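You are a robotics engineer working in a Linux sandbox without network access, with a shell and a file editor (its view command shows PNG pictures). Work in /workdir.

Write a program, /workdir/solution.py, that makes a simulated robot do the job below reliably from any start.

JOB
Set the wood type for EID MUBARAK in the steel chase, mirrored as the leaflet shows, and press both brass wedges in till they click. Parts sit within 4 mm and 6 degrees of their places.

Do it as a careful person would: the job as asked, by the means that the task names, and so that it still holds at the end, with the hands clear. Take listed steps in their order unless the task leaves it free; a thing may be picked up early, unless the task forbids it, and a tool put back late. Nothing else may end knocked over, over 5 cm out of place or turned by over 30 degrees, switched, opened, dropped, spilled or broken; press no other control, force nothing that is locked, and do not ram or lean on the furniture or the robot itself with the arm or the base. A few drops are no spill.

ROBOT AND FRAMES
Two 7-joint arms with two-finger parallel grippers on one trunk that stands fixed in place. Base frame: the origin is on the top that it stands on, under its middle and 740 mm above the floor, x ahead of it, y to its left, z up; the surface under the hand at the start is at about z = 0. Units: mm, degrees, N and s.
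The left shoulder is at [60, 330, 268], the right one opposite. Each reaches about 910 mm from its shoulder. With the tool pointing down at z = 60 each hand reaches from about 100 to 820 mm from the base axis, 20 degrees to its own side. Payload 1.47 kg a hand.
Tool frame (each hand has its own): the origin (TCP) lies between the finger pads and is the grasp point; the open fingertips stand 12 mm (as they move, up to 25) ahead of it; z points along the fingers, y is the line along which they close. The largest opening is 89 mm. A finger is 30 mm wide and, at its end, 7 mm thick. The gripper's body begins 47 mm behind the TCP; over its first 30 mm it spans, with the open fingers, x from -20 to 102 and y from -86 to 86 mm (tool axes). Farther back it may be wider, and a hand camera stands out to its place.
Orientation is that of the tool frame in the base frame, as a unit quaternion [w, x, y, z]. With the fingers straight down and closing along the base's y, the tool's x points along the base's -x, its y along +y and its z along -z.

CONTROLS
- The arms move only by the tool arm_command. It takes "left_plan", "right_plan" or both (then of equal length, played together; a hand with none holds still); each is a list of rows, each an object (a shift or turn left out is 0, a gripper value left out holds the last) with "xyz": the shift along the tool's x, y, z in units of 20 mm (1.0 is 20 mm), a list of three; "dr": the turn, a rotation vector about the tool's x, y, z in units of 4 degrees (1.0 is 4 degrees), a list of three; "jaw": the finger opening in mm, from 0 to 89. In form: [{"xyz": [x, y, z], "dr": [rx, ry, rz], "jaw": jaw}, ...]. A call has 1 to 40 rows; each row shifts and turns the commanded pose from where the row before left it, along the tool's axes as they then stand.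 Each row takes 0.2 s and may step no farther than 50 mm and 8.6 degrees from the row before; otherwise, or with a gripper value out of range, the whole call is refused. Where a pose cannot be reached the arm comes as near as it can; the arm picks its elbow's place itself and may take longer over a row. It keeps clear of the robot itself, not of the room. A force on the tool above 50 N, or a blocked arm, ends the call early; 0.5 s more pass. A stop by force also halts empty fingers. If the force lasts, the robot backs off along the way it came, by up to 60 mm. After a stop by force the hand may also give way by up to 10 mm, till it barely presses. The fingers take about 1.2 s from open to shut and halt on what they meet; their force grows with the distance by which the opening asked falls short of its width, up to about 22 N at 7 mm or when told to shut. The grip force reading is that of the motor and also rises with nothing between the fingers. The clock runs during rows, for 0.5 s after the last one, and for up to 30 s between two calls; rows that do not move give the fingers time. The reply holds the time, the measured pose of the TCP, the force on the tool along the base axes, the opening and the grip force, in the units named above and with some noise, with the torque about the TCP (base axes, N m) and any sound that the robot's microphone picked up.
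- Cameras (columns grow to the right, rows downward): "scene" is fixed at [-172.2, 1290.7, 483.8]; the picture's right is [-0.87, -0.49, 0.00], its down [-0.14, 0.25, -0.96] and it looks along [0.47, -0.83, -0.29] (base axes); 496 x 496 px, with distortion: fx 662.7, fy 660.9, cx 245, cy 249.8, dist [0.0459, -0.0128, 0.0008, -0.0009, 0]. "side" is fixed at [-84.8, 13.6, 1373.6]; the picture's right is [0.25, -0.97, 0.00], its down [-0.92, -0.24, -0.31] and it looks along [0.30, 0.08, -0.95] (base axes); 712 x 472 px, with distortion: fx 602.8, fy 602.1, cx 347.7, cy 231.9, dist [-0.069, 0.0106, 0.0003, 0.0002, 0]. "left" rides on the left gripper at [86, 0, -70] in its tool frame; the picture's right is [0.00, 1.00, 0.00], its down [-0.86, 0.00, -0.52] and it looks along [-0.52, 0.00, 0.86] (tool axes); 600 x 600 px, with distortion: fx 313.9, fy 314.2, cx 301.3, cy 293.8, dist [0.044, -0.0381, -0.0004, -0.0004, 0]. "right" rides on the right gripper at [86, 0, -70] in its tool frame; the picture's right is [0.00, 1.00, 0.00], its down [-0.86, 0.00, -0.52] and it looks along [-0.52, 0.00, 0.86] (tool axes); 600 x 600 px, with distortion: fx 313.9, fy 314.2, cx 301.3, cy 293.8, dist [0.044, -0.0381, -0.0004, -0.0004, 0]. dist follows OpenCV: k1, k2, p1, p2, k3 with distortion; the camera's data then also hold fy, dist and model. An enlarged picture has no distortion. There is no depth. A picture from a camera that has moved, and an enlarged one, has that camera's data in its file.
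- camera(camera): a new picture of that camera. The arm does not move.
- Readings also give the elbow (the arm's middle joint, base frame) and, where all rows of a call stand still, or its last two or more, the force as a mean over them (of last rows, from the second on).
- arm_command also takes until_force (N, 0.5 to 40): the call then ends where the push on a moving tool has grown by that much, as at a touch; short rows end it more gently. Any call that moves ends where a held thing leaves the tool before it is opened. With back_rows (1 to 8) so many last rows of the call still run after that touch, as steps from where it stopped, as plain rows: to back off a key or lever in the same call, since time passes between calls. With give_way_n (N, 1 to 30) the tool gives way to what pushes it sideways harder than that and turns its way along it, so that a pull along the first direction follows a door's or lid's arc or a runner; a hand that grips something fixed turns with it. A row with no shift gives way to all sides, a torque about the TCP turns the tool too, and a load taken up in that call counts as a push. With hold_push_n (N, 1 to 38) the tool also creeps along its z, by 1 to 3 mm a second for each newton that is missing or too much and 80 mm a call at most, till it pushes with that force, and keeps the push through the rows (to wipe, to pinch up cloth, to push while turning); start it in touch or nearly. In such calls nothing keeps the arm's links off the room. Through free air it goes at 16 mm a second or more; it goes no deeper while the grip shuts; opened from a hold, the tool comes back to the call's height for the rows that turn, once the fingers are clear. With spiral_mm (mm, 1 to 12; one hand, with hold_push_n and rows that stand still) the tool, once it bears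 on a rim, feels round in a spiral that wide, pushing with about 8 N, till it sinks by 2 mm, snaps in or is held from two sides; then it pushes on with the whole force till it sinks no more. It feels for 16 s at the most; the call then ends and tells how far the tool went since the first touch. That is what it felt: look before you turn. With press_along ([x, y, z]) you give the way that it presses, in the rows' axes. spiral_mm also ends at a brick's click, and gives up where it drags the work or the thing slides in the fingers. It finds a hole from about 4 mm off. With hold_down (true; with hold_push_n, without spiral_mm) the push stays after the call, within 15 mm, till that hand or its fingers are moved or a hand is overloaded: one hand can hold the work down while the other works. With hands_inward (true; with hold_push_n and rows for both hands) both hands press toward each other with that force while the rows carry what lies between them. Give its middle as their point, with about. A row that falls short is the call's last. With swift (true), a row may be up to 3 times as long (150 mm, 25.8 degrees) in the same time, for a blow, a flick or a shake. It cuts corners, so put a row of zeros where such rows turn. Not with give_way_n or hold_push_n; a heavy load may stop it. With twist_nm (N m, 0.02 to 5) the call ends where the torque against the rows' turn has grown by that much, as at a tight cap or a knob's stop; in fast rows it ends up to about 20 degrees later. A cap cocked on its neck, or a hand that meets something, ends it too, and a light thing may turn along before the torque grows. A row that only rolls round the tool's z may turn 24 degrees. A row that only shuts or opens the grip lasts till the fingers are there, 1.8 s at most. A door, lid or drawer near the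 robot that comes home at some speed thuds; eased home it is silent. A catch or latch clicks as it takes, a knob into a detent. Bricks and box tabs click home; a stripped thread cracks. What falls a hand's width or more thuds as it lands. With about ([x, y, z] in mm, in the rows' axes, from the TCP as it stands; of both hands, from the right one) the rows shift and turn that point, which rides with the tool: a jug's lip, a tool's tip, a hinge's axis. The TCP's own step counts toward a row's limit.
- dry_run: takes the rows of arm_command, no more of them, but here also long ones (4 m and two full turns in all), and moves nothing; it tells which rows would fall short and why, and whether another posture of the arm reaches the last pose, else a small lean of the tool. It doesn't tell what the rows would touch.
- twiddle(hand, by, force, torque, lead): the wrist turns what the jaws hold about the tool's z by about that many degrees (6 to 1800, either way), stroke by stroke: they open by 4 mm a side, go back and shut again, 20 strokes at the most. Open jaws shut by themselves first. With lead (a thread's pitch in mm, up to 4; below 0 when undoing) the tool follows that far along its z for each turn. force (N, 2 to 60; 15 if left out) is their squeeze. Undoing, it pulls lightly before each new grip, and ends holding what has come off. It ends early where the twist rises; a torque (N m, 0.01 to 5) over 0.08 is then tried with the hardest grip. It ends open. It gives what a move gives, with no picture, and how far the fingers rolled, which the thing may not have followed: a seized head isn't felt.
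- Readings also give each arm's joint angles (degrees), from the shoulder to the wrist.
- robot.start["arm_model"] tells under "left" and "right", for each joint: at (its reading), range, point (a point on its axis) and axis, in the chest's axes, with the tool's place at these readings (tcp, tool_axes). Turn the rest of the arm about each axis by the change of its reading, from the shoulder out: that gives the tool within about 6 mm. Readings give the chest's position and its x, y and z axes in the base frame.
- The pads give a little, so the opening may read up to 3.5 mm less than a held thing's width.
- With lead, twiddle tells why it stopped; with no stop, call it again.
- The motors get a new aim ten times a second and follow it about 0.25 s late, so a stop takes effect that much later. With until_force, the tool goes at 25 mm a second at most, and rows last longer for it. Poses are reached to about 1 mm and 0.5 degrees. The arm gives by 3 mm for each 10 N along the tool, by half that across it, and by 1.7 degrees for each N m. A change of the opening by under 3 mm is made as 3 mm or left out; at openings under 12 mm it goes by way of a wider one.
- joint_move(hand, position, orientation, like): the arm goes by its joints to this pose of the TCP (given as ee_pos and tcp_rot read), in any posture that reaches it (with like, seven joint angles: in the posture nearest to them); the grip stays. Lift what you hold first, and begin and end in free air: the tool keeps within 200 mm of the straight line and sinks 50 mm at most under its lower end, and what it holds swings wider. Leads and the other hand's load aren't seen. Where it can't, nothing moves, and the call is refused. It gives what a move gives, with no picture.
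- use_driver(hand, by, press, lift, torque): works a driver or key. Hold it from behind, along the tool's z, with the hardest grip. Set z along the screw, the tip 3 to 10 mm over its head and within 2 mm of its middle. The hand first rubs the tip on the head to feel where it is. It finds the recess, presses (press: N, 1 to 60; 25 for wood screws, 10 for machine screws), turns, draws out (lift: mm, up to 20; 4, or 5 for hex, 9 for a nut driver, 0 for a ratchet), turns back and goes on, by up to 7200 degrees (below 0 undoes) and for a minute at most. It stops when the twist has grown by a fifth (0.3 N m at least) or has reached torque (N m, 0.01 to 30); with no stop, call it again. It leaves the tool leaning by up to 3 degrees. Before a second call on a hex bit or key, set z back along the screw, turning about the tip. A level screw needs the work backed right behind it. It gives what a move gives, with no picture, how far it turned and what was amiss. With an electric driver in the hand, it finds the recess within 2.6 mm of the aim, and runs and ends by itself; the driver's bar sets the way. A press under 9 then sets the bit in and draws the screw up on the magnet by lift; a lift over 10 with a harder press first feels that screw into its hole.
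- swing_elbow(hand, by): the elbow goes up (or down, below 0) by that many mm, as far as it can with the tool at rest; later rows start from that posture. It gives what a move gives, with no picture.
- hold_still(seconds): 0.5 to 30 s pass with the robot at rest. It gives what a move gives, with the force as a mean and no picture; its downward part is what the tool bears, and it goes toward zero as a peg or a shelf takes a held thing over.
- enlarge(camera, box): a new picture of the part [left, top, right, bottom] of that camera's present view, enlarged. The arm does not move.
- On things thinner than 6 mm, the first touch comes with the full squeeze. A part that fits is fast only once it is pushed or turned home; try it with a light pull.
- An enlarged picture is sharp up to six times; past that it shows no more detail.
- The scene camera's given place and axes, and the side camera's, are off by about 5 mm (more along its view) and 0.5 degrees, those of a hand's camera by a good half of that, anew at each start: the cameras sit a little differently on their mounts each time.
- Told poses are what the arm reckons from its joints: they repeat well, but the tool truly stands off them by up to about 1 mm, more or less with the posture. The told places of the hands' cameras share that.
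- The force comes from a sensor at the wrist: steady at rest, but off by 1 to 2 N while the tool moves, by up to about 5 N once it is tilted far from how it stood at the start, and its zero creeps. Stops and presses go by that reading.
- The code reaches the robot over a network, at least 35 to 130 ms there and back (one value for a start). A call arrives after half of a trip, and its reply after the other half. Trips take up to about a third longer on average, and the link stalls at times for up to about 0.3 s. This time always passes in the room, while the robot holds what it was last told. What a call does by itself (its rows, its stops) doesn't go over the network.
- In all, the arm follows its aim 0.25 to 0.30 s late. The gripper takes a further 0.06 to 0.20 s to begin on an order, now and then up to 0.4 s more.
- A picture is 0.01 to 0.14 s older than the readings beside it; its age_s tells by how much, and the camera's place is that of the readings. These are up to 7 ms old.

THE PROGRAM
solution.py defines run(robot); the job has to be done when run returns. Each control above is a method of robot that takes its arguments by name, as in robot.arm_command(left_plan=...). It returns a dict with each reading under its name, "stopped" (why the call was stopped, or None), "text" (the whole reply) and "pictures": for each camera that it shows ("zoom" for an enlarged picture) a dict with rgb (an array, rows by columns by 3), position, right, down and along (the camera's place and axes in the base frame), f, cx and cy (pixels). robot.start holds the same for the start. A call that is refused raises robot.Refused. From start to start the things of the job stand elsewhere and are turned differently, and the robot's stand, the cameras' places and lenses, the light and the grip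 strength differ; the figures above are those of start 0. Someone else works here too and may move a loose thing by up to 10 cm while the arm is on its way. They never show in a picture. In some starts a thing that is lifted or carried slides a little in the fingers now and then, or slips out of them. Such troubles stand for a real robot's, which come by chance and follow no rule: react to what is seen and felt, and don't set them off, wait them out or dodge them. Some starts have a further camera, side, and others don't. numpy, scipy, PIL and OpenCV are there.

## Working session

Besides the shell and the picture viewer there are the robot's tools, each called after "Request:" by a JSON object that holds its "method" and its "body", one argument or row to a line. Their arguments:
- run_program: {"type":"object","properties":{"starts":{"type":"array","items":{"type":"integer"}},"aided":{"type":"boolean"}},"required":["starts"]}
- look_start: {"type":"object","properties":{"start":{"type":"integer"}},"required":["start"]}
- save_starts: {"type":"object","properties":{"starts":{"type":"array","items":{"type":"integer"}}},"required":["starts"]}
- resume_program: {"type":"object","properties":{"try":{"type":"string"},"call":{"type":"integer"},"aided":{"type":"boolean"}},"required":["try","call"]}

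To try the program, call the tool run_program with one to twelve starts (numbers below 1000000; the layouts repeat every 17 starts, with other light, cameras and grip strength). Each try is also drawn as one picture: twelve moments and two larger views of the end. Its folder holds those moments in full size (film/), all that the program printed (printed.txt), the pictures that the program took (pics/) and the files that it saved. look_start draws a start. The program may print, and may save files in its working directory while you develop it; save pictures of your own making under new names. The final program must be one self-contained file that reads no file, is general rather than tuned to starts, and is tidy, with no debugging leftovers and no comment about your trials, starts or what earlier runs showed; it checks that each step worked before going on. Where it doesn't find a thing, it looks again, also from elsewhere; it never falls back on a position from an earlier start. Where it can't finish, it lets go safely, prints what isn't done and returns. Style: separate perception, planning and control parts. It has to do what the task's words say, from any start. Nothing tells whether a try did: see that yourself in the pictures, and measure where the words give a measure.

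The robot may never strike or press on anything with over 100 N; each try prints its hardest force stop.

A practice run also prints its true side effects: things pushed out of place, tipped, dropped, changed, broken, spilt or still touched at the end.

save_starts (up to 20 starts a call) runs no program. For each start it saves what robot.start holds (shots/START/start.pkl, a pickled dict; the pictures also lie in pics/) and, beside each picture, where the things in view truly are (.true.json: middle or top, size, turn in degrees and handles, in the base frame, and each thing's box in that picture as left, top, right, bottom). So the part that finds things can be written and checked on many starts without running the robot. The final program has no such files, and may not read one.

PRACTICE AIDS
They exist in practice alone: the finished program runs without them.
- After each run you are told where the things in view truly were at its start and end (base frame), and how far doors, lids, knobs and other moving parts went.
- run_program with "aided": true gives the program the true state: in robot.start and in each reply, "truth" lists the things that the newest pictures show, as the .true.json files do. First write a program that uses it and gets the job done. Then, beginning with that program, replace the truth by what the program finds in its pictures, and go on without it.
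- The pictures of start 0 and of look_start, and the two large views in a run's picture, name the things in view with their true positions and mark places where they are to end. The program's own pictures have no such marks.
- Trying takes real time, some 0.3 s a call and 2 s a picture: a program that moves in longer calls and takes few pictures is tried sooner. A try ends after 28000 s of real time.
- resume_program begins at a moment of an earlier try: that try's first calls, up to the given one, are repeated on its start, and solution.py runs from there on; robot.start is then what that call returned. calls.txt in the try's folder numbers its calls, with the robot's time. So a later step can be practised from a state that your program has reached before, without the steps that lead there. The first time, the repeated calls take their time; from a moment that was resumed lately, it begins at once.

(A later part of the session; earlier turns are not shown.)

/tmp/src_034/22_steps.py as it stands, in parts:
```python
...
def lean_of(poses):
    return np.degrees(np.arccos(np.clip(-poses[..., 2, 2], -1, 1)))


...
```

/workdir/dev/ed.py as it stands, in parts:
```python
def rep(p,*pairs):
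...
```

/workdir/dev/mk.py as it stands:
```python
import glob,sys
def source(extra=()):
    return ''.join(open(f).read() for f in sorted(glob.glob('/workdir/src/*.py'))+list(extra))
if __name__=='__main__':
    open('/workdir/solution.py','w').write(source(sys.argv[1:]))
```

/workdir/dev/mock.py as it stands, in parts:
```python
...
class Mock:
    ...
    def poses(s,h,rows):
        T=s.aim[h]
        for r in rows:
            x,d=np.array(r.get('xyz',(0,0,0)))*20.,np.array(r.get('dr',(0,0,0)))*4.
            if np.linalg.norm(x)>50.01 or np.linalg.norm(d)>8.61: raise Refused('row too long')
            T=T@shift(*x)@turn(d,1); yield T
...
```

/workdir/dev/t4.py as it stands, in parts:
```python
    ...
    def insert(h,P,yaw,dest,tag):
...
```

View /tmp/a.png

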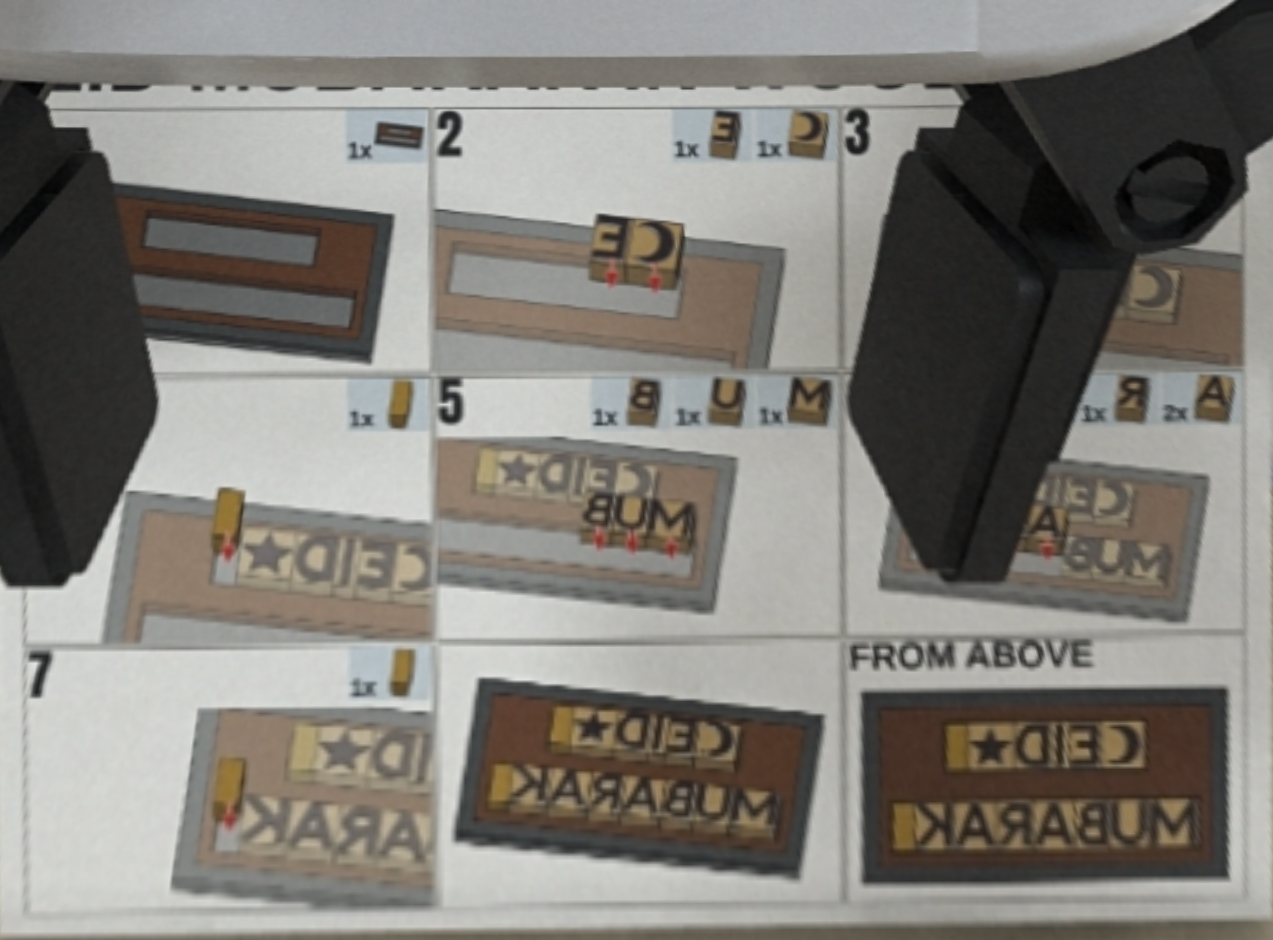

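```bash
cd /workdir; cat src/20_arm.py src/21_space.py
```

```text
# ======================================================================================
# Planning
# ======================================================================================

# ---- The arms ----

FULL_OPENING = 88.8
FINGER_HALF_WIDTH = 15.0
# Balls (x, y, z, radius) round a gripper's body and camera in its tool frame, and round the mast.
BODY_BALLS = np.array([(0, -32, -66, 24), (0, 0, -66, 24), (0, 32, -66, 24), (0, -22, -100, 34), (0, 22, -100, 34),
                       (0, 0, -140, 44), (0, 0, -190, 44), (88, 0, -74, 20), (56, 0, -100, 14),
                       (-48, 0, -112, 22), (-48, 0, -135, 22)], float)
MAST_BALLS = np.array([(0, 0, 15, 52), (0, 0, 60, 48), (45, 0, 88, 38), (-70, 0, 88, 42)]
                      + [(5 - 0.36 * z, 0, 100 + z, 34) for z in range(0, 600, 40)] + [(-230, 0, 780, 150)], float)


def tip_reach(opening):
    """How far the fingertips stand ahead of the TCP."""
    return np.sqrt(55 ** 2 - ((opening - 18) / 2) ** 2) - 29.5


def finger_balls(opening):
    """Balls round the two fingers and their links; the tips are drawn by points."""
    face, tip, edge = opening / 2, tip_reach(opening), FINGER_HALF_WIDTH
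    one = [(x, face + y, tip, 0) for x in np.linspace(-edge, edge, 9) for y in (0, 7)]
    one += [(x, face + y, tip - z, 0) for x in (-edge, edge) for y in (0, 7) for z in (5, 10, 16, 24)]
    one += [(x, face + 10, tip - z, 4) for x in (-4, 4) for z in (12, 20, 28)]
    one += [(0, face + 10, tip - 42, 15), (0, face + 20, tip - 58, 14), (0, 56 + face / 3, -52, 16)]
    return np.vstack([one, np.array(one) * (1, -1, 1, 1)])


def hand_boxes(tool, opening):
    """Boxes round what of a hand hides things from its camera."""
    face, tip = opening / 2, tip_reach(opening)
    boxes = [Box(shift(0, 0, -100), np.array([23, 58, 54]))]
    for side in (-1, 1):
        link = shift(0, side * (face + 7), tip - 44) @ turn(X, side * 25) @ shift(z=-28)
        boxes += [Box(shift(0, side * (face + 3.6), tip - 22), np.array([16, 4.1, 21])),
                  Box(shift(0, side * (face + 8), tip - 32), np.array([10, 5, 19])),
                  Box(link, np.array([15, 10, 32]))]
    return [Box(tool @ box.pose, box.half) for box in boxes]


def placed_balls(poses, balls):
    """The balls as they stand at each of the poses."""
    centres = balls[:, :3] @ poses[..., :3, :3].swapaxes(-1, -2) + poses[..., None, :3, 3]
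    return np.concatenate([centres, np.broadcast_to(balls[:, 3:], centres.shape[:-1] + (1,))], -1)


def spin(axes, angles):
    return Rotation.from_rotvec(axes * np.asarray(angles)[..., None], degrees=True).as_matrix()


def turned(rotations, vectors):
    return (rotations @ vectors[..., None])[..., 0]


def swings_for(axis, a, b, product):
    """The two angles about an axis that give a this dot product with b; NaN where there are none."""
    fixed = dot(a, axis) * dot(b, axis)
    cosine = (product - fixed) / np.maximum(np.hypot(dot(a, b) - fixed, dot(axis, np.cross(a, b))), 1e-9)
    apart = np.degrees(np.arccos(np.where(np.abs(cosine) <= 1, cosine, np.nan)))
    return swing(axis, a, b) + np.stack([-apart, apart])


class Arm:
    """Kinematics of an arm whose first three axes meet at the shoulder, the fifth and sixth at the wrist.
    Postures are rows of seven joint angles."""

    def __init__(self, start, side):
        model = start["arm_model"][side]
        chest = pose_of(start["chest position"], np.transpose(start["chest axes"]))
        self.rest, self.limits = np.array(model["at"]), np.array(model["range"]).T
        self.points, self.axes = apply(chest, model["point"]), unit(model["axis"] @ chest[:3, :3].T)
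        self.tool = chest @ pose_of(model["tcp"], Rotation.from_matrix(np.transpose(model["tool_axes"])).as_matrix())
        self.shoulder, self.wrist = self.points[1], self.points[4]
        self.column = np.array([(*self.shoulder[:2], z, 57) for z in np.arange(30, self.shoulder[2], 30)]
                               + [(*self.shoulder[:2], -10, 75)])
        cross = np.cross(np.eye(3), self.axes[:, None])
        self.generators = np.zeros((7, 4, 4))
        self.generators[:, :3, :3], self.generators[:, :3, 3] = cross, -turned(cross, self.points)

    def joint_motions(self, changes):
        angles = np.radians(changes)[..., None, None]
        return np.eye(4) + np.sin(angles) * self.generators + (1 - np.cos(angles)) * (self.generators @ self.generators)

    def forward(self, postures):
        """The tool's pose, and a point on each joint's axis with that axis."""
        links = self.joint_motions(postures - self.rest)
        for k in range(1, 7):
            links[..., k, :, :] = links[..., k - 1, :, :] @ links[..., k, :, :]
        return (links[..., 6, :, :] @ self.tool, turned(links[..., :3, :3], self.points) + links[..., :3, 3],
                turned(links[..., :3, :3], self.axes))

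    def balls(self, postures):
        """Balls round the links from the shoulder to the wrist."""
        tool, points, axes = self.forward(postures)
        _, shoulder, upper, elbow, wrist, _, _ = np.moveaxis(points, -2, 0)
        _, lift, _, bend, roll, nod, _ = np.moveaxis(axes, -2, 0) * np.sign(self.axes[0, 2])
        forearm = wrist + roll * dot(elbow - wrist, roll)[..., None]
        chain = [(shoulder, 58), (shoulder + 75 * lift, 62), (0.6 * shoulder + 0.4 * upper + 50 * lift, 68),
                 (0.35 * shoulder + 0.65 * upper, 55), (upper - 40 * bend, 62), (elbow, 58), (elbow - 80 * bend, 60),
                 (0.85 * forearm + 0.15 * wrist - 35 * bend, 65), (0.55 * forearm + 0.45 * wrist, 50),
                 (0.28 * forearm + 0.72 * wrist - 55 * nod, 48), (wrist - 50 * nod, 50), (wrist + 5 * nod, 50),
                 (tool[..., :3, 3] - 255 * tool[..., :3, 2], 52)]
        return np.stack([np.concatenate([c, np.full(c.shape[:-1] + (1,), r)], -1) for c, r in chain], -2)

    def postures(self, pose, spare=8.0):
        """Postures all over the range that put the tool at the pose."""
        a, rest = self.axes, self.rest
        last = np.arange(-172.0, 173.0, 4.0) - rest[6]
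        rigid = pose @ inverse(self.tool) @ self.joint_motions(np.outer(-last, np.eye(7)[6]))[:, 6]
        reach = turned(rigid[:, :3, :3], self.wrist) + rigid[:, :3, 3] - self.shoulder
        lower, upper = self.wrist - self.points[3], self.points[3] - self.shoulder
        bend = swings_for(a[3], lower, upper, (dot(reach, reach) - lower @ lower - upper @ upper) / 2)[1]
        last, rigid, reach, bend = (v[np.isfinite(bend)] for v in (last, rigid[:, :3, :3], reach, bend))
        if not len(bend):
            return np.zeros((0, 7))
        elbow, way = spin(a[3], bend), unit(reach)
        folded = unit(turned(elbow, lower) + upper)
        aimed = spin(unit(folded + way), np.full(len(way), 180.0))
        swivels = swings_for(way, turned(aimed @ elbow, a[4]), turned(rigid, a[5]), a[4] @ a[5])
        which = np.nonzero(np.isfinite(swivels))[1]
        if not len(which):
            return np.zeros((0, 7))
        upper_arm = spin(way[which], swivels[np.isfinite(swivels)]) @ aimed[which]
        second = swings_for(a[1], a[2], a[0], turned(upper_arm, a[2]) @ a[0]).ravel()
        solved = np.isfinite(second)
        which, upper_arm, second = np.tile(which, 2)[solved], np.vstack([upper_arm] * 2)[solved], second[solved]
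        first = swing(a[0], turned(spin(a[1], second), a[2]), turned(upper_arm, a[2]))
        third = swing(a[2], a[1], turned((spin(a[0], first) @ spin(a[1], second)).swapaxes(1, 2) @ upper_arm, a[1]))
        hand = (upper_arm @ elbow[which]).swapaxes(1, 2) @ rigid[which]
        fifth = swing(a[4], a[5], turned(hand, a[5]))
        sixth = -swing(a[5], a[4], turned(hand.swapaxes(1, 2), a[4]))
        found = np.column_stack([first, second, third, bend[which], fifth, sixth, last[which]]) + rest
        middle = self.limits.mean(0)
        found = (found - middle + 180) % 360 - 180 + middle
        return found[self.spare(found) > spare]

    def spare(self, postures):
        """The angle that is left to the nearest joint limit."""
        return np.minimum(postures - self.limits[0], self.limits[1] - postures).min(-1)

    def discomfort(self, postures):
        """A cost, counted in seconds, for postures that are near a limit, stretched, folded, twisted or low."""
        near_limit = np.maximum(32 - np.minimum(postures - self.limits[0], self.limits[1] - postures), 0) / 12
        elbow_height = self.forward(postures)[1][..., 3, 2]
        return (np.sum(near_limit ** 2, -1) + (np.maximum(60 - postures[..., 3], 0) / 12) ** 2
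                + (np.maximum(postures[..., 3] - 146, 0) / 9) ** 2 + (np.maximum(-postures[..., 5], 0) / 30) ** 2
                + (postures[..., 2] / 70) ** 2 + (postures[..., 4] / 90) ** 2
                + (np.maximum(380 - elbow_height, 0) / 90) ** 2)

    def follow(self, postures, poses):
        """Takes each posture through the tool poses by the least joint motion.
        Gives the postures on the way, and for each whether it got through."""
        way, through = [], np.ones(len(postures), bool)
        for pose in poses:
            before = postures
            for _ in range(3):
                tool, points, axes = self.forward(postures)
                error = np.hstack([(pose[:3, 3] - tool[:, :3, 3]) / 300,
                                   np.radians(turn_vector(pose[:3, :3] @ tool[:, :3, :3].swapaxes(1, 2)))])
                effect = np.concatenate([np.cross(axes, tool[:, None, :3, 3] - points) / 300, axes], -1)
                damped = effect.swapaxes(1, 2) @ effect + 1e-4 * np.eye(6)
                postures = postures + np.degrees(effect @ np.linalg.solve(damped, error[..., None]))[..., 0]
            through &= ((np.abs(error).max(1) < 0.002) & (self.spare(postures) > 4)
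                        & (np.abs(postures - before).max(1) < 22))
            way.append(postures)
        return np.stack(way, 1), through


# ---- Free space, and ways through it ----

JOINT_SPEED, TRAVEL_HEIGHT = 46.0, 90.0
WALL_BEHIND_LEAFLET = 190.0


def between(start, end, step=25.0, long_way=False):
    """Poses from the start (left out) to the end, on a straight line."""
    twist = turn_vector(end @ inverse(start))
    half = np.radians(np.linalg.norm(twist)) / 2
    yaw = 2 * np.degrees(np.arctan2(np.sin(half) * unit(twist)[2], np.cos(half)))
    lean = turn_vector(turn(Z, -yaw) @ end @ inverse(start))
    yaw -= 360 * np.sign(yaw) * long_way
    count = int(np.ceil(max(distance(start, end) / step, np.hypot(yaw, np.linalg.norm(lean)) / 8, 1e-3)))
    parts = np.arange(1, count + 1) / count
    poses = np.repeat(start[None], count, 0)
    poses[:, :3, :3] = spin(Z, parts * yaw) @ spin(lean, parts) @ start[:3, :3]
    poses[:, :3, 3] += np.outer(parts, end[:3, 3] - start[:3, 3])
    return poses


def ball_gaps(balls, others):
    apart = np.sqrt(np.maximum(np.sum(balls[..., :, None, :3] ** 2, -1) + np.sum(others[..., None, :, :3] ** 2, -1)
                               - 2 * balls[..., :3] @ others[..., :3].swapaxes(-1, -2), 0))
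    return (apart - balls[..., :, None, 3] - others[..., None, :, 3]).min((-1, -2))


def backdrop(leaflet, tight=False):
    """Boxes for the leaflet on its stand and for the wall behind it, each with the gap to keep."""
    sheet_gap, wall_gap = (5.0, 0.0) if tight else (9.0, 25.0)
    width, height = LEAFLET_SIZE
    sheet = leaflet @ turn(X, -LEAFLET_LEAN) @ shift(0, 60, height / 2)
    wall = leaflet @ shift(0, WALL_BEHIND_LEAFLET + 1000, 0)
    return [(Box(sheet, np.array([width / 2, 60, height / 2])), sheet_gap),
            (Box(wall, np.array([4000, 1000, 4000])), wall_gap)]


class Space:
    """The room that one arm has. Its measures tell the slack in mm; below zero something is too near."""

    def __init__(self, arm, tall, low, balls, opening=FULL_OPENING, load=None):
        self.arm, self.tall, self.low, self.balls = arm, tall, low, balls
        self.hand = np.vstack([BODY_BALLS, finger_balls(opening)])
        self.load = None if load is None else np.pad(corners(load), ((0, 0), (0, 1)))

    def hand_slack(self, poses, loaded=False):
        hand = np.vstack([self.hand, self.load]) if loaded and self.load is not None else self.hand
        balls = placed_balls(poses, hand)
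        centres, radii = balls[..., :3], balls[..., 3]
        bulky = np.minimum(radii, 4)
        slack = centres[..., 2] - radii - bulky - 2
        for box, gap in self.tall:
            slack = np.minimum(slack, box_distance(box, centres) - radii - gap)
        near = centres[..., 2] - radii < 60
        if near.any():
            points, margins, least = centres[near], radii[near] + bulky[near] + 1, slack[near]
            around = Box(shift(*(points.max(0) + points.min(0)) / 2), np.ptp(points, axis=0) / 2 + 60)
            for box in self.low:
                if box_distance(around, box.pose[:3, 3]) < np.linalg.norm(box.half):
                    least = np.minimum(least, box_distance(box, points) - margins)
            slack[near] = least
        return np.minimum(slack.min(-1), ball_gaps(balls, np.vstack([self.balls, self.arm.column])) - 6)

    def arm_slack(self, postures):
        balls = self.arm.balls(postures)
        centres, radii = balls[..., :3], balls[..., 3]
        slack = centres[..., 2] - radii - 45
        for box, gap in self.tall:
            slack = np.minimum(slack, box_distance(box, centres) - radii - gap - 12)
        outer = np.concatenate([placed_balls(self.arm.forward(postures)[0], BODY_BALLS), balls[..., -4:, :]], -2)
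        return np.min([slack.min(-1), ball_gaps(balls, self.balls) - 10, ball_gaps(outer, balls[..., :4, :]) - 4,
                       ball_gaps(balls[..., -6:, :], self.arm.column)], 0)

    def slack(self, postures):
        return np.minimum(self.arm_slack(postures), self.hand_slack(self.arm.forward(postures)[0], True))

    def stances(self, pose, onward=(), most=14):
        """Postures at a pose from which the arm can also go on through the onward poses, with those that
        it ends in and the costs."""
        postures = self.arm.postures(pose)
        costs = self.arm.discomfort(postures) if len(postures) else np.zeros(0)
        if len(postures):
            costs[self.arm_slack(postures) < 0] = np.inf
        chosen = []
        while len(chosen) < most and costs.min(initial=np.inf) < 25:
            chosen.append(postures[costs.argmin()])
            costs[np.abs(postures - chosen[-1]).max(1) < 18] = np.inf
        if not chosen:
            return np.zeros((0, 7)), np.zeros((0, 7)), np.zeros(0)
        way, through = self.arm.follow(np.array(chosen), [pose, *onward])
        through &= self.arm_slack(way).min(1) > 0
        first, last = way[through, 0], way[through, -1]
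        return first, last, (self.arm.discomfort(way[:, 0]) + self.arm.discomfort(way[:, -1]))[through] / 2

    def can_follow(self, posture, poses):
        way, through = self.arm.follow(posture[None], poses)
        return through[0] and self.arm_slack(way).min() > min(-5, self.arm_slack(posture) - 5)

    def level_route(self, posture, start, goal, onward):
        """Tool poses that lead to the goal without a change of posture, and leave the arm able to go on."""
        least = min(4, self.hand_slack(np.array([start, goal]), True).min() - 1)
        outward = unit(((start + goal)[:3, 3] / 2 - self.arm.shoulder) * (1, 1, 0))
        routes = []
        for long_way in (False, True)[:1 + (angle_between(start, goal) > 70)]:
            for bulge in (0 * Z, 30 * Z, 60 * X, 70 * outward, -60 * X + 30 * Z, 130 * X, 150 * outward, 110 * Z):
                poses = between(start, goal, 34, long_way)
                poses[:, :3, 3] += np.outer(np.sin(np.pi * np.arange(1, len(poses) + 1) / len(poses)), bulge)
                if len(poses) * 14 < np.linalg.norm(bulge) or self.hand_slack(poses, True).min() < least:
                    continue
                way, through = self.arm.follow(posture[None], [*poses, *onward])
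                if through[0] and self.arm_slack(way).min() > min(0, self.arm_slack(posture) - 2):
                    routes.append((0.2 * len(poses) + self.arm.discomfort(way[0, -1]), poses))
                    break
        return min(routes, key=lambda route: route[0], default=(np.inf, None))

    def tool_way(self, start, end):
        """Tool poses that take the arm from one posture to about another as a joint move would, or None."""
        parts = np.linspace(0, 1, int(np.abs(end - start).max() / 5) + 2)[1:]
        poses = self.arm.forward(start + np.outer(parts, end - start))[0]
        way, through = self.arm.follow(start[None], poses)
        is_like = through[0] and np.abs(way[0, -1] - end).max() < 35
        return poses if is_like and self.can_follow(start, poses) else None

    def joint_way_is_free(self, start, end, least):
        parts = np.linspace(0, 1, int(np.abs(end - start).max() / 4) + 3)
        postures = start + np.outer(parts, end - start)
        places = self.arm.forward(postures)[0][:, :3, 3]
        gone = places - places[0]
        way = unit(gone[-1])
        astray = gone - np.outer(np.clip(gone @ way, 0, gone[-1] @ way), way)
        if np.linalg.norm(astray, axis=1).max() > 170 or places[:, 2].min() < min(places[[0, -1], 2]) - 35:
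            return False
        from_ends = np.minimum(parts, 1 - parts) * np.abs(end - start).max()
        return bool(np.all(self.slack(postures) > least + np.minimum(0.5 * from_ends, 14)))

    def waypoints(self, start, goal, count, seed):
        """Postures that may lie on a way between two: above the ends, tucked in, and so many by chance."""
        nodes = []
        for posture in (start, goal):
            pose = self.arm.forward(posture)[0]
            outward = unit((pose[:3, 3] - self.arm.shoulder) * (1, 1, 0))
            for offset in (90 * Z, 180 * Z, 120 * Z + 80 * X, 120 * Z - 80 * X, 60 * Z + 110 * outward):
                way, through = self.arm.follow(posture[None], between(pose, shift(*offset) @ pose, 40))
                nodes += list(way[through, -1])
        for part in (0, 0.25, 0.5, 0.75, 1):
            middle = start + part * (goal - start)
            tucked = np.array([middle[0], -25, 0, 120, 0, 85, middle[6]])
            nodes += [middle + share * (tucked - middle) for share in (0, 0.35, 1) if share or 0 < part < 1]
        chance = np.random.default_rng(seed)
        scattered = start + chance.uniform(0, 1, (count, 1)) * (goal - start) + chance.normal(0, 25, (count, 7))
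        return np.vstack([nodes, scattered])

    def shortest_route(self, nodes, least, avoid):
        """The postures to pass from the first node to the second, itself the last; None if there is no way."""
        times = np.abs(nodes[:, None] - nodes).max(-1) / JOINT_SPEED + 1
        queue, reached = [(0.0, 0.0, [0])], set()
        while queue:
            _, spent, route = heapq.heappop(queue)
            last, ends = route[-1], nodes[route[-2:]]
            if last in reached or any(np.abs(ends - refused).max() < 8 for refused in avoid):
                continue
            if len(route) > 1 and not self.joint_way_is_free(*ends, least):
                continue
            if last == 1:
                return nodes[route[1:]]
            reached.add(last)
            for k in set(range(len(nodes))) - reached:
                so_far = spent + times[last, k]
                heapq.heappush(queue, (so_far + times[k, 1] * (k != 1), so_far, route + [k]))
        return None

    def joint_route(self, start, goal, avoid=()):
        """Postures to pass by joint moves on the way to the goal, itself the last; None if none are found.
        The pairs of postures to avoid are moves that the robot has refused. Cramped postures are passed
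        only where there is no other way, since the robot may choose others for them."""
        ends = np.array([start, goal])
        slack = self.slack(ends)
        if slack[1] < -8:
            return None
        least, at_ease = min(slack.min() - 1, 0), max(self.arm.discomfort(ends).max() + 1, 4)
        for count, worst in ((24, at_ease), (200, at_ease), (200, np.inf)):
            nodes = self.waypoints(start, goal, count, len(avoid))
            is_high = self.arm.forward(nodes)[0][:, 2, 3] > TRAVEL_HEIGHT
            nodes = nodes[is_high & (self.arm.spare(nodes) > 8) & (self.arm.discomfort(nodes) < worst)]
            route = self.shortest_route(np.vstack([ends, nodes[self.slack(nodes) > least + 8]]), least, avoid)
            if route is not None:
                return route
        return None
```

```bash
cd /workdir; cat src/22_steps.py src/30_control.py
```

```text
# ---- Grasps, and the steps that bring a part to its place ----

SIDES = ("left", "right")
DOWNWARD = np.diag([-1.0, 1.0, -1.0, 1.0])
HOVER, LIFT, CLEAR_HEIGHT, SIDE_GAP = 72.0, 44.0, 64.0, 3.5
Grasp = namedtuple("Grasp", "pose width opening")
Step = namedtuple("Step", "cost side grasp goal final posture key")


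def lean_of(poses):
    return np.degrees(np.arccos(np.clip(-poses[..., 2, 2], -1, 1)))


def grasps_across(kind, axis, heading, flip):
    """Tool poses in a part's frame that close across one of its axes and come from one heading round that
    axis, with their costs. They differ in how deep and how far aside they hold it."""
    half = HALF[kind]
    closing, above = np.eye(3)[axis], np.eye(3)[1 if axis == 2 else 2]
    ahead = -apply(turn(closing, heading), above)
    across = closing * (-1 if flip else 1)
    axes = np.column_stack([np.cross(across, ahead), across, ahead])
    usual = 13 - half[2]
    depth, aside = grid(usual + np.array([0, 2, 4.5, 7]), np.arange(-12, 12.1, 1.0)).reshape(-1, 2).T
    tips = np.outer(aside, axes[:, 0]) - np.outer(depth, ahead)
    face = grid(*[np.arange(0.75 - h, h, 1.5) if k != axis else [0] for k, h in enumerate(half)]).reshape(-1, 3)
    face = face[face[:, 2] < half[2] - RELIEF * (kind != "wedge")]
    on_pad = (face - tips[:, None]) @ axes
    area = np.sum((np.abs(on_pad[..., 0]) < FINGER_HALF_WIDTH) & (on_pad[..., 2] < 0), 1) * 1.5 ** 2
    poses = np.repeat(pose_of(axes=axes)[None], len(tips), 0)
    poses[:, :3, 3] = tips - tip_reach(2 * half[axis]) * ahead
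    costs = 0.1 * np.abs(aside) + 0.4 * (depth - usual) + 100 / np.maximum(area, 1)
    return poses[area > 55], costs[area > 55]


def approach_of(tool):
    """The poses from the grasp back to where the hand hovers and looks."""
    return between(tool, tool @ shift(z=-HOVER))


def lift_of(tool, height=LIFT):
    return between(tool, shift(z=height) @ tool)


def entry_of(kind, goal):
    """Where a part goes down into its slot, before it is slid home."""
    return goal @ shift(x=0.4 if kind == "wedge" else -SIDE_GAP)


class Planner:
    """Chooses what the arms do, from what the scene holds and where the arms are.
    While it plans tightly, a hand may come nearer to the leaflet and the wall."""

    def __init__(self, start, scene, postures):
        self.arms = {side: Arm(start, side) for side in SIDES}
        self.scene, self.postures = scene, postures
        self.rests, self.tight = {}, False

    def robot_balls(self, side, posture):
        arm = self.arms[side]
        hand = np.vstack([BODY_BALLS, [(0, y, z, 32) for y in (-50, 0, 50) for z in (-5, -45)]])
        return np.vstack([arm.column, arm.balls(posture), placed_balls(arm.forward(posture)[0], hand)])

    def space(self, side, opening=FULL_OPENING, without=None, load=None, beside_parked=False):
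        other = SIDES[1 - SIDES.index(side)]
        posture = self.parking(other) if beside_parked else self.postures[other]
        return Space(self.arms[side], backdrop(self.scene.leaflet, self.tight), self.scene.boxes(without),
                     np.vstack([MAST_BALLS, self.robot_balls(other, posture)]), opening, load)

    def parking(self, side):
        """A folded posture that faces away from the work as far as the wall allows."""
        now = self.postures[side]
        if side not in self.rests:
            space = Space(self.arms[side], backdrop(self.scene.leaflet), [], MAST_BALLS)
            postures = np.array([(-heading, -25, 0, 125, 0, 80, 0) for heading in (80, 60, 100, 120)]
                                + [(-heading, -60, 0, 125, 0, 105, 0) for heading in (40, 20, 0, -20)], float)
            postures[:, 6] = np.clip(now[6], -140, 140)
            self.rests[side] = next((posture for posture in postures[space.slack(postures) > 25]
                                     if space.joint_route(now, posture) is not None), now)
        return np.r_[self.rests[side][:6], np.clip(now[6], -140, 140)]

    def is_parked(self, side):
        return np.abs(self.postures[side] - self.parking(side))[:6].max() < 15

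    def effort(self, side, postures):
        """About how long it takes until this arm is in each of the postures."""
        other = SIDES[1 - SIDES.index(side)]
        return np.abs(postures - self.postures[side]).max(-1) / JOINT_SPEED + 4 * (not self.is_parked(other))

    def look(self, poses, costs):
        """The ways to take a hand to one of the poses, the best first: side, posture and the pose's index."""
        options = []
        for side in SIDES:
            space = self.space(side, beside_parked=True)
            for k in np.flatnonzero(space.hand_slack(np.array(poses)) > 12):
                postures, _, discomfort = space.stances(poses[k], most=6)
                totals = discomfort + self.effort(side, postures) + costs[k]
                options += [(total, side, posture, k) for total, posture in zip(totals, postures)]
        return [option[1:] for option in sorted(options, key=lambda option: option[0])]

    def holds(self, part, axes, rest):
        """The ways to hold a part that suit both how it lies and how it is to rest, the cheapest first."""
        found = []
        for axis, heading in itertools.product(axes, range(0, 360, 15)):
            ahead = -apply(turn(np.eye(3)[axis], heading), np.eye(3)[1 if axis == 2 else 2])
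            leans = [np.degrees(np.arccos(np.clip(-pose[2, :3] @ ahead, -1, 1))) for pose in (part.pose, rest)]
            if max(leans) < 62 and min(leans) < 47:
                found += [((leans[0] / 22) ** 2 + (leans[1] / 22) ** 2, (axis, heading, flip)) for flip in (0, 1)]
        return sorted(found)

    def steps(self, part, goals, final, axes, refused):
        """Steps that take a part to one of the goals in one go. The goals share their way up."""
        found = []
        for lean_cost, hold in self.holds(part, axes, goals[0]):
            if lean_cost > min((step.cost for step in found), default=np.inf) - 4:
                break
            poses, costs = grasps_across(part.kind, *hold)
            width = 2 * HALF[part.kind][hold[0]]
            for side in SIDES:
                if len(poses) and (side, hold, final) not in refused:
                    setbacks = 2 * sum(key[0] == side for key in refused)
                    found += self.steps_with(side, part, poses, costs + lean_cost + setbacks, width, goals, final, hold)
        return sorted(found, key=lambda step: step.cost)

    def steps_with(self, side, part, poses, costs, width, goals, final, hold):
        if distance(part.pose, shift(*self.arms[side].shoulder)) > 900:
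            return []
        wide, narrow, shut = (self.space(side, width + room, part, beside_parked=True) for room in (13, 7, 0))
        slacks = [space.hand_slack(part.pose @ poses) for space in (wide, narrow)]
        roomy = slacks[0] > np.minimum(slacks[1] - 1, 2)
        slack = np.minimum(np.where(roomy, *slacks), shut.hand_slack(part.pose @ poses) + 1)
        costs = np.where(slack > 0, costs + 0.4 * np.maximum(3 - slack, 0) + 1.0 * ~roomy, np.inf)
        steps, picks = [], {}
        for rank, goal in enumerate(goals):
            if len(steps) >= 3 or not np.isfinite(costs.min()):
                break
            slack = np.minimum(shut.hand_slack(goal @ poses), narrow.hand_slack(goal @ poses))
            totals = np.where(slack > (0 if final else 1), costs + 0.8 * np.maximum(0.8 - slack, 0), np.inf)
            k = totals.argmin()
            if not np.isfinite(totals[k]):
                continue
            pick, put = part.pose @ poses[k], goal @ poses[k]
            if k not in picks:
                free = narrow.hand_slack(np.vstack([approach_of(pick), lift_of(pick)])).min() > 0
                picks[k] = narrow.stances(pick, approach_of(pick)) if free else ([], [], [])
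            low, high, pick_costs = picks[k]
            if not len(low):
                break
            there, _, put_costs = narrow.stances(put, lift_of(put, LIFT + 20))
            if len(there) and narrow.hand_slack(lift_of(put)).min() > 0:
                onward = (np.abs(low[:, None] - there).max(-1) / 30 + put_costs).min(1)
                total = totals[k] + pick_costs + self.effort(side, high) + onward + 0.05 * rank
                grasp = Grasp(poses[k], width, width + (13 if roomy[k] else 7))
                steps.append(Step(total.min(), side, grasp, goal, final, high[total.argmin()], (side, hold, final)))
        return steps

    def spots(self, part):
        """Free places on the table between the things, the handiest first."""
        places = TABLE[::2, ::2].reshape(-1, 3)
        places = places[self.scene.is_on_table(places)]
        boxes = self.scene.boxes(part) + [backdrop(self.scene.leaflet)[0][0]]
        posts = [(np.zeros(3), 110), *[(arm.shoulder, 120) for arm in self.arms.values()],
                 *[(bump, 50) for bump in self.scene.bumps]]
        room = np.min([box_distance(box, places) for box in boxes]
                      + [np.linalg.norm((places - post)[:, :2], axis=1) - radius for post, radius in posts], 0)
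        chase = self.scene.chase[:3, 3]
        awkward = [np.abs(np.linalg.norm((p - arm.shoulder)[..., :2], axis=-1) - 400).clip(100) / 100
                   for p in (places, chase) for arm in self.arms.values()]
        cornered = np.maximum(apply(inverse(self.scene.leaflet), places)[:, 1] + 40, 0)
        costs = (np.minimum(awkward[0] + awkward[2], awkward[1] + awkward[3]) * 2 - np.minimum(room, 80) / 20
                 + cornered / 25 + np.linalg.norm(places - chase, axis=1) / 250
                 + np.linalg.norm(places - part.pose[:3, 3], axis=1) / 400)
        costs[room < np.linalg.norm(HALF[part.kind][:2]) + 10] = np.inf
        chosen = []
        while len(chosen) < 8 and costs.min(initial=np.inf) < np.inf:
            chosen.append(places[costs.argmin()])
            costs[np.linalg.norm(places - chosen[-1], axis=1) < 60] = np.inf
        return chosen

    def put_downs(self, part, up, spot, yaws, refused):
        """Steps that put a part down on a spot with one of its axes upward."""
        rest = level(part.pose, up)
        axes = [k for k in (1, 0, 2) if not up[k] and abs(part.pose[2, k]) < 0.6]
        goals = [shift(*spot[:2], np.abs(up) @ HALF[part.kind]) @ turn(Z, yaw) @ rest for yaw in yaws]
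        return self.steps(part, goals, False, axes, refused)

    def choices(self, part, goal, refused, spots, may_move):
        """Steps toward a goal: the last one, then such that turn the part the right way up, then such
        that only move it. Each comes with the cost of the whole way."""
        for step in self.steps(part, [goal], True, [1], refused)[:1]:
            yield step.cost, step
        ups = [] if part.pose[2, 2] > 0.7 else [Z] if part.pose[2, 2] > -0.5 else [X, -X, Y, -Y]
        for spot, up in itertools.product(spots, ups):
            for step in self.put_downs(part, up, spot, (0, 40, -40, 80, -80, 120, -120, 160, -160), refused)[:2]:
                yield step.cost + self.onward_cost(part, step.goal, goal), step
        for spot, yaw in itertools.product(spots[:4] if may_move else [], range(0, 360, 45)):
            if yaw or np.linalg.norm((spot - part.pose[:3, 3])[:2]) > 30:
                for step in self.put_downs(part, upper_axis(part.pose), spot, [yaw], refused)[:1]:
                    yield step.cost + self.onward_cost(part, step.goal, goal) + 6, step

    def onward_cost(self, part, pose, goal):
        real, part.pose = part.pose, pose
        costs = (cost for cost, _ in self.choices(part, goal, (), [pose[:3, 3]], False))
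        cost = next((cost for cost in costs if cost < np.inf), np.inf if pose[2, 2] > -0.5 else 200)
        part.pose = real
        return cost

    def next_step(self, part, goal, refused=()):
        """The first step of a good way that brings a part to its goal, or None."""
        best, good_enough = (np.inf, None), np.interp(part.pose[2, 2], (-1, 0, 1), (62, 34, 24))
        for cost, step in self.choices(part, goal, refused, self.spots(part), True):
            best = min(best, (cost, step), key=lambda choice: choice[0])
            good_enough += 1
            if best[0] < good_enough:
                break
        return best[1]

    def clearing(self, part, refused):
        """A step that puts a part on a free spot, or None."""
        steps = (step for spot, yaw in itertools.product(self.spots(part), (0, 45, -45, 90, -90))
                 for step in self.put_downs(part, upper_axis(part.pose), spot, [yaw], refused))
        return next(steps, None)

    def next_move(self, part, goal, refused):
        """The part to move next, which may be one in the way, and its step or None."""
        scene = self.scene
        overlap = 2.8 if part.kind == "wedge" else 1.2
        other = scene.in_the_way(part, entry_of(part.kind, goal), -overlap, scene.parts)
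        if other is None:
            step = self.next_step(part, goal, refused)
            other = scene.in_the_way(part, part.pose, 25, [loose for loose in scene.parts if loose.slot is None])
            if step is not None or other is None:
                return part, step
        return other, self.clearing(other, refused)

    def pressing(self, wedge):
        """Ways to touch a wedge's top with an edge of the shut fingertips, the best first.
        Each is a side, the posture above the wedge and the pose at the touch."""
        top, along = apply(wedge.pose, HALF["wedge"] * Z), turn(Z, yaw_of(self.scene.chase))
        options = []
        for side, flip, lean in itertools.product(SIDES, (0, 180), (0, 10, -10, 19, -19, 28, -28)):
            edge = FINGER_HALF_WIDTH * (1 if lean >= 0 else -1) * (-1 if flip else 1)
            aside = apply(along, X * (0 if lean else HALF["wedge"][0] - 2.5))
            touch = shift(*top + aside) @ along @ turn(Y, lean) @ turn(Z, flip) @ DOWNWARD
            touch = touch @ shift(edge, 0, -tip_reach(0))
            space = self.space(side, 0, wedge, beside_parked=True)
            slack = space.hand_slack(np.array([touch, *lift_of(touch, CLEAR_HEIGHT)]))
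            if slack[0] > -0.5 and slack.min() > -7.5:
                _, postures, costs = space.stances(touch, lift_of(touch, CLEAR_HEIGHT))
                costs = costs + self.effort(side, postures) + (lean / 5) ** 2 - 2 * min(slack.min(), 0)
                options += [(costs[k], side, postures[k], touch) for k in np.argsort(costs)[:2]]
        return [option[1:] for option in sorted(options, key=lambda option: option[0])]


def looking(eye, heading, slant, mount):
    """The tool pose that puts a hand's camera at the eye, looking down with a slant toward a heading."""
    axes = turn(Z, heading) @ DOWNWARD @ turn(Y, np.degrees(np.arctan2(-mount[0, 2], mount[2, 2])) - slant)
    return shift(*eye) @ axes @ shift(*-mount[:3, 3])


def survey_poses(unseen, height, mount, tried):
    """Tool poses from which a hand's camera sees much that is unseen, and costs for seeing less."""
    offsets = grid(*[np.arange(-50, 51) * TABLE_STEP] * 2, [0])[:, :, 0]
    places, least, options = TABLE[::11, ::11].reshape(-1, 3), 0.01 * unseen.sum() + 1, []
    for heading in range(0, 360, 45):
        ahead, aside, _ = np.moveaxis(apply(turn(Z, -heading), offsets), -1, 0) / (height - 20)
        view = (ahead > -0.38) & (ahead < 0.55) & (np.abs(aside) < 0.72 + 0.25 * ahead)
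        gains = cv2.filter2D(unseen.astype(np.float32), -1, view.astype(np.float32), borderType=cv2.BORDER_CONSTANT)
        options += [(gain, place, heading) for gain, place in zip(gains[::11, ::11].ravel(), places) if gain > least]
    options.sort(key=lambda option: -option[0])
    poses = [(looking(place + height * Z, heading, 17, mount), 16 * (1 - gain / options[0][0]))
             for gain, place, heading in options[:30] + options[30:300:9]]
    poses = [(pose, cost) for pose, cost in poses
             if all(distance(pose, old) > 100 or angle_between(pose, old) > 60 for old in tried)]
    return [pose for pose, _ in poses], [cost for _, cost in poses]


def slanted_views(place, headings, slants, mount, tried, apart):
    """Tool poses from which a hand's camera looks at a place, apart from those tried, and their costs.
    The headings and slants of its line of sight come with costs of their own."""
    views = []
    for (heading, askew), (slant, cost), roll in itertools.product(headings, slants, (0, 90, -90)):
        eye = place + 215 * apply(turn(Z, heading) @ turn(Y, -slant), Z)
        tool = looking(eye, heading + roll, 20 if roll else slant + 6, mount)
        if all(np.linalg.norm(eye - old) > apart for old in tried):
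            views.append((tool, askew + cost + abs(roll) / 45))
    return [tool for tool, _ in views], [cost for _, cost in views]


# ======================================================================================
# Control
# ======================================================================================

class Hands:
    """The two arms with their grippers and cameras. Moves give the reason for a stop, or None."""

    def __init__(self, robot):
        self.robot = robot
        self.postures, self.has_clicked = {}, False
        self.note(robot.start, at_rest=True)
        self.aims = {side: self.tool(side) for side in SIDES}
        self.lenses = {side: robot.start["pictures"][side] for side in SIDES}
        self.mounts = {side: inverse(self.tool(side)) @ Picture.told_pose(self.lenses[side]) for side in SIDES}
        self.calibrated = set()

    def note(self, reply, at_rest=False):
        self.reply, self.at_rest = reply, at_rest
        self.postures.update({side: np.array(reply[side + "_joint angles"]) for side in SIDES})
        self.has_clicked |= any(word in str(reply.get("heard")) for word in ("snap", "click"))
        return reply.get("stopped")

    def tool(self, side):
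        quaternion = np.roll(self.reply[side + "_tcp_rot"], -1)
        return pose_of(self.reply[side + "_ee_pos"], Rotation.from_quat(quaternion).as_matrix())

    def opening(self, side):
        return self.reply[side + "_opening"]

    def is_pushing(self, side):
        return np.linalg.norm(self.reply[side + "_contact_force"]) > 3

    def holds(self, side, width):
        return -4.5 < self.opening(side) - width < 2.5

    def calibrate(self, side, shot):
        """Finds the camera's true place on its hand from the wide open fingers in its picture."""
        pictures, rims = [Picture(shot, self.mounts[side])], finger_rims()
        guesses = grid(*[(-3.5, 0, 3.5)] * 3).reshape(-1, 3)
        found = max((fit(pictures, rims, shift(*guess), (4, 4, 4, 0.02, 0.02, 0.02), 6.0) for guess in guesses),
                    key=merit)
        if share(found) > 0.7:
            self.mounts[side] = shift(*-found.pose[:3, 3]) @ self.mounts[side]
            self.calibrated.add(side)

    def come_to_rest(self):
        if not self.at_rest:
            self.note(self.robot.hold_still(seconds=0.6), at_rest=True)

    def as_picture(self, side, shot):
        tool = self.tool(side)
        return Picture(shot, tool @ self.mounts[side], hand_boxes(tool, self.opening(side)))

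    def wide_picture(self, side, shot):
        if side not in self.calibrated and self.opening(side) > FULL_OPENING - 1:
            self.calibrate(side, shot)
        return self.as_picture(side, shot)

    def picture(self, side, middle=None, radius=None):
        """A picture from a hand's camera: all that it sees, or enlarged to this radius round a point."""
        self.come_to_rest()
        if middle is None:
            return self.wide_picture(side, self.robot.camera(camera=side)["pictures"][side])
        view = Picture(self.lenses[side], self.tool(side) @ self.mounts[side])
        half = int(np.clip(radius / view.pixel_size(middle), 50, view.size.min() / 2))
        column, row = np.clip(view.project(middle), half, view.size - half).astype(int).tolist()
        reply = self.robot.enlarge(camera=side, box=[column - half, row - half, column + half, row + half])
        return self.as_picture(side, reply["pictures"]["zoom"])

    def rows(self, side, poses):
        rows, last = [], self.aims[side]
        for pose in poses:
            for stage in between(last, pose, 45):
                change, last = inverse(last) @ stage, stage
                rows.append({"xyz": (change[:3, 3] / 20).tolist(), "dr": (turn_vector(change) / 4).tolist()})
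        return rows

    def shortfall(self, side, poses):
        """What the robot says against going through the poses; empty if it can."""
        reply = self.robot.dry_run(**{side + "_plan": self.rows(side, poses)[:40]})
        return " ".join(str(reply[key]) for key in reply if "fall short" in key)

    def follow(self, side, poses, jaw=None, until_force=None):
        way, rows = [self.aims[side], *poses], self.rows(side, poses)
        if jaw is not None:
            rows[0]["jaw"] = float(jaw)
        options = {} if until_force is None else {"until_force": until_force}
        stop = None
        while rows and not stop:
            stop = self.note(self.robot.arm_command(**{side + "_plan": rows[:40]}, **options))
            rows = rows[40:]
        tool = self.tool(side)
        is_off = distance(tool, way[-1]) > 3 or angle_between(tool, way[-1]) > 2.5
        if stop and "row's line" in stop:
            stages = [way[0]] + [stage for ends in zip(way, way[1:]) for stage in between(*ends, 0.25)]
            self.aims[side] = min(stages, key=lambda stage: distance(stage, tool))
        elif stop or is_off and not (until_force and self.is_pushing(side)):
            self.aims[side] = tool
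        else:
            self.aims[side] = way[-1]
        return stop or ("fell short" if is_off else None)

    def feel_round(self, side, push, radius):
        """Presses a held part down and feels round in a spiral until it sinks."""
        down = -self.aims[side][2, :3]
        self.note(self.robot.arm_command(**{side + "_plan": [{}, {}]}, hold_push_n=push, spiral_mm=radius,
                                         press_along=down.tolist()))
        self.aims[side] = self.tool(side)

    def joint_move(self, side, pose, posture):
        quaternion = np.roll(Rotation.from_matrix(pose[:3, :3]).as_quat(), 1)
        try:
            stop = self.note(self.robot.joint_move(hand=side, position=pose[:3, 3].tolist(),
                                                   orientation=quaternion.tolist(), like=posture.tolist()))
        except self.robot.Refused:
            return "refused"
        arrived = not stop and distance(self.tool(side), pose) < 3
        self.aims[side] = pose if arrived else self.tool(side)
        return None if arrived else stop or "fell short"

    def set_jaw(self, side, opening):
        row = {"jaw": float(np.clip(opening, 0, FULL_OPENING))}
        return self.note(self.robot.arm_command(**{side + "_plan": [row]}))
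```

```bash
cd /workdir; python3 dev/mk.py; python3 - <<'EOF'
import ast,re,collections
s=open('solution.py').read(); t=ast.parse(s)
names=set()
for n in ast.walk(t):
    if isinstance(n,(ast.FunctionDef,ast.ClassDef)): names.add(n.name)
    if isinstance(n,ast.Name) and isinstance(n.ctx,ast.Store): names.add(n.id)
    if isinstance(n,ast.Attribute) and isinstance(n.ctx,ast.Store): names.add(n.attr)
    if isinstance(n,ast.alias): names.add((n.asname or n.name).split('.')[0])
    if isinstance(n,ast.arg): names.add(n.arg)
loads=collections.Counter()
for n in ast.walk(t):
    if isinstance(n,ast.Name) and isinstance(n.ctx,ast.Load): loads[n.id]+=1
    if isinstance(n,ast.Attribute) and isinstance(n.ctx,ast.Load): loads[n.attr]+=1
print('never loaded',[n for n in names if not loads[n]])
for f in ast.walk(t):
    if isinstance(f,ast.FunctionDef):
        st={n.id for n in ast.walk(f) if isinstance(n,ast.Name) and isinstance(n.ctx,ast.Store)}|{a.arg for a in f.args.args}
        ld={n.id for n in ast.walk(f) if isinstance(n,ast.Name) and isinstance(n.ctx,ast.Load)}
        u=st-ld-{'_','self'}
        if u: print(f.name,u)
EOF
awk 'length>120' solution.py | wc -l; grep -n -i -E "open\(|pickle|truth|start [0-9]|trial|debug|TODO|print\(" solution.py; python3 -m pyflakes solution.py 2>&1 | head
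```

```text
never loaded ['lean_of', '_']
edges {'eye'}
0
2554:        print("Done: the type is set and both wedges are pressed home.")
2556:        print("Not finished: %s (%s)." % (reason, job.report()))
python3.13: No module named pyflakes
```

```bash
cd /workdir; python3 - <<'EOF'
import sys; sys.path.insert(0,'dev')
from ed import rep
rep('22_steps.py','''def lean_of(poses):
    return np.degrees(np.arccos(np.clip(-poses[..., 2, 2], -1, 1)))


''','')
EOF
python3 dev/mk.py; python3 -c "import solution; print(solution.run)"; tail -14 solution.py; wc -l solution.py; md5sum solution.py; cp solution.py /tmp/solution_final_036.py
```

```text
<function run at 0x7f21b8878c20>
        missing = ", ".join(slot.kind for slot in SLOTS if self.scene.in_slot(slot) is None) or "nothing"
        locked = sum(part.locked for part in self.scene.parts)
        return "not in its place: %s; wedges pressed home: %d of %d" % (missing, locked, len(LINES))


def run(robot):
    job = Job(robot)
    try:
        job.run()
        print("Done: the type is set and both wedges are pressed home.")
    except (CannotFinish, robot.Refused) as reason:
        print("Not finished: %s (%s)." % (reason, job.report()))
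    finally:
        job.let_go()
2554 solution.py
bb191d93fa8200845cc66a71ac817e5b  solution.py
```

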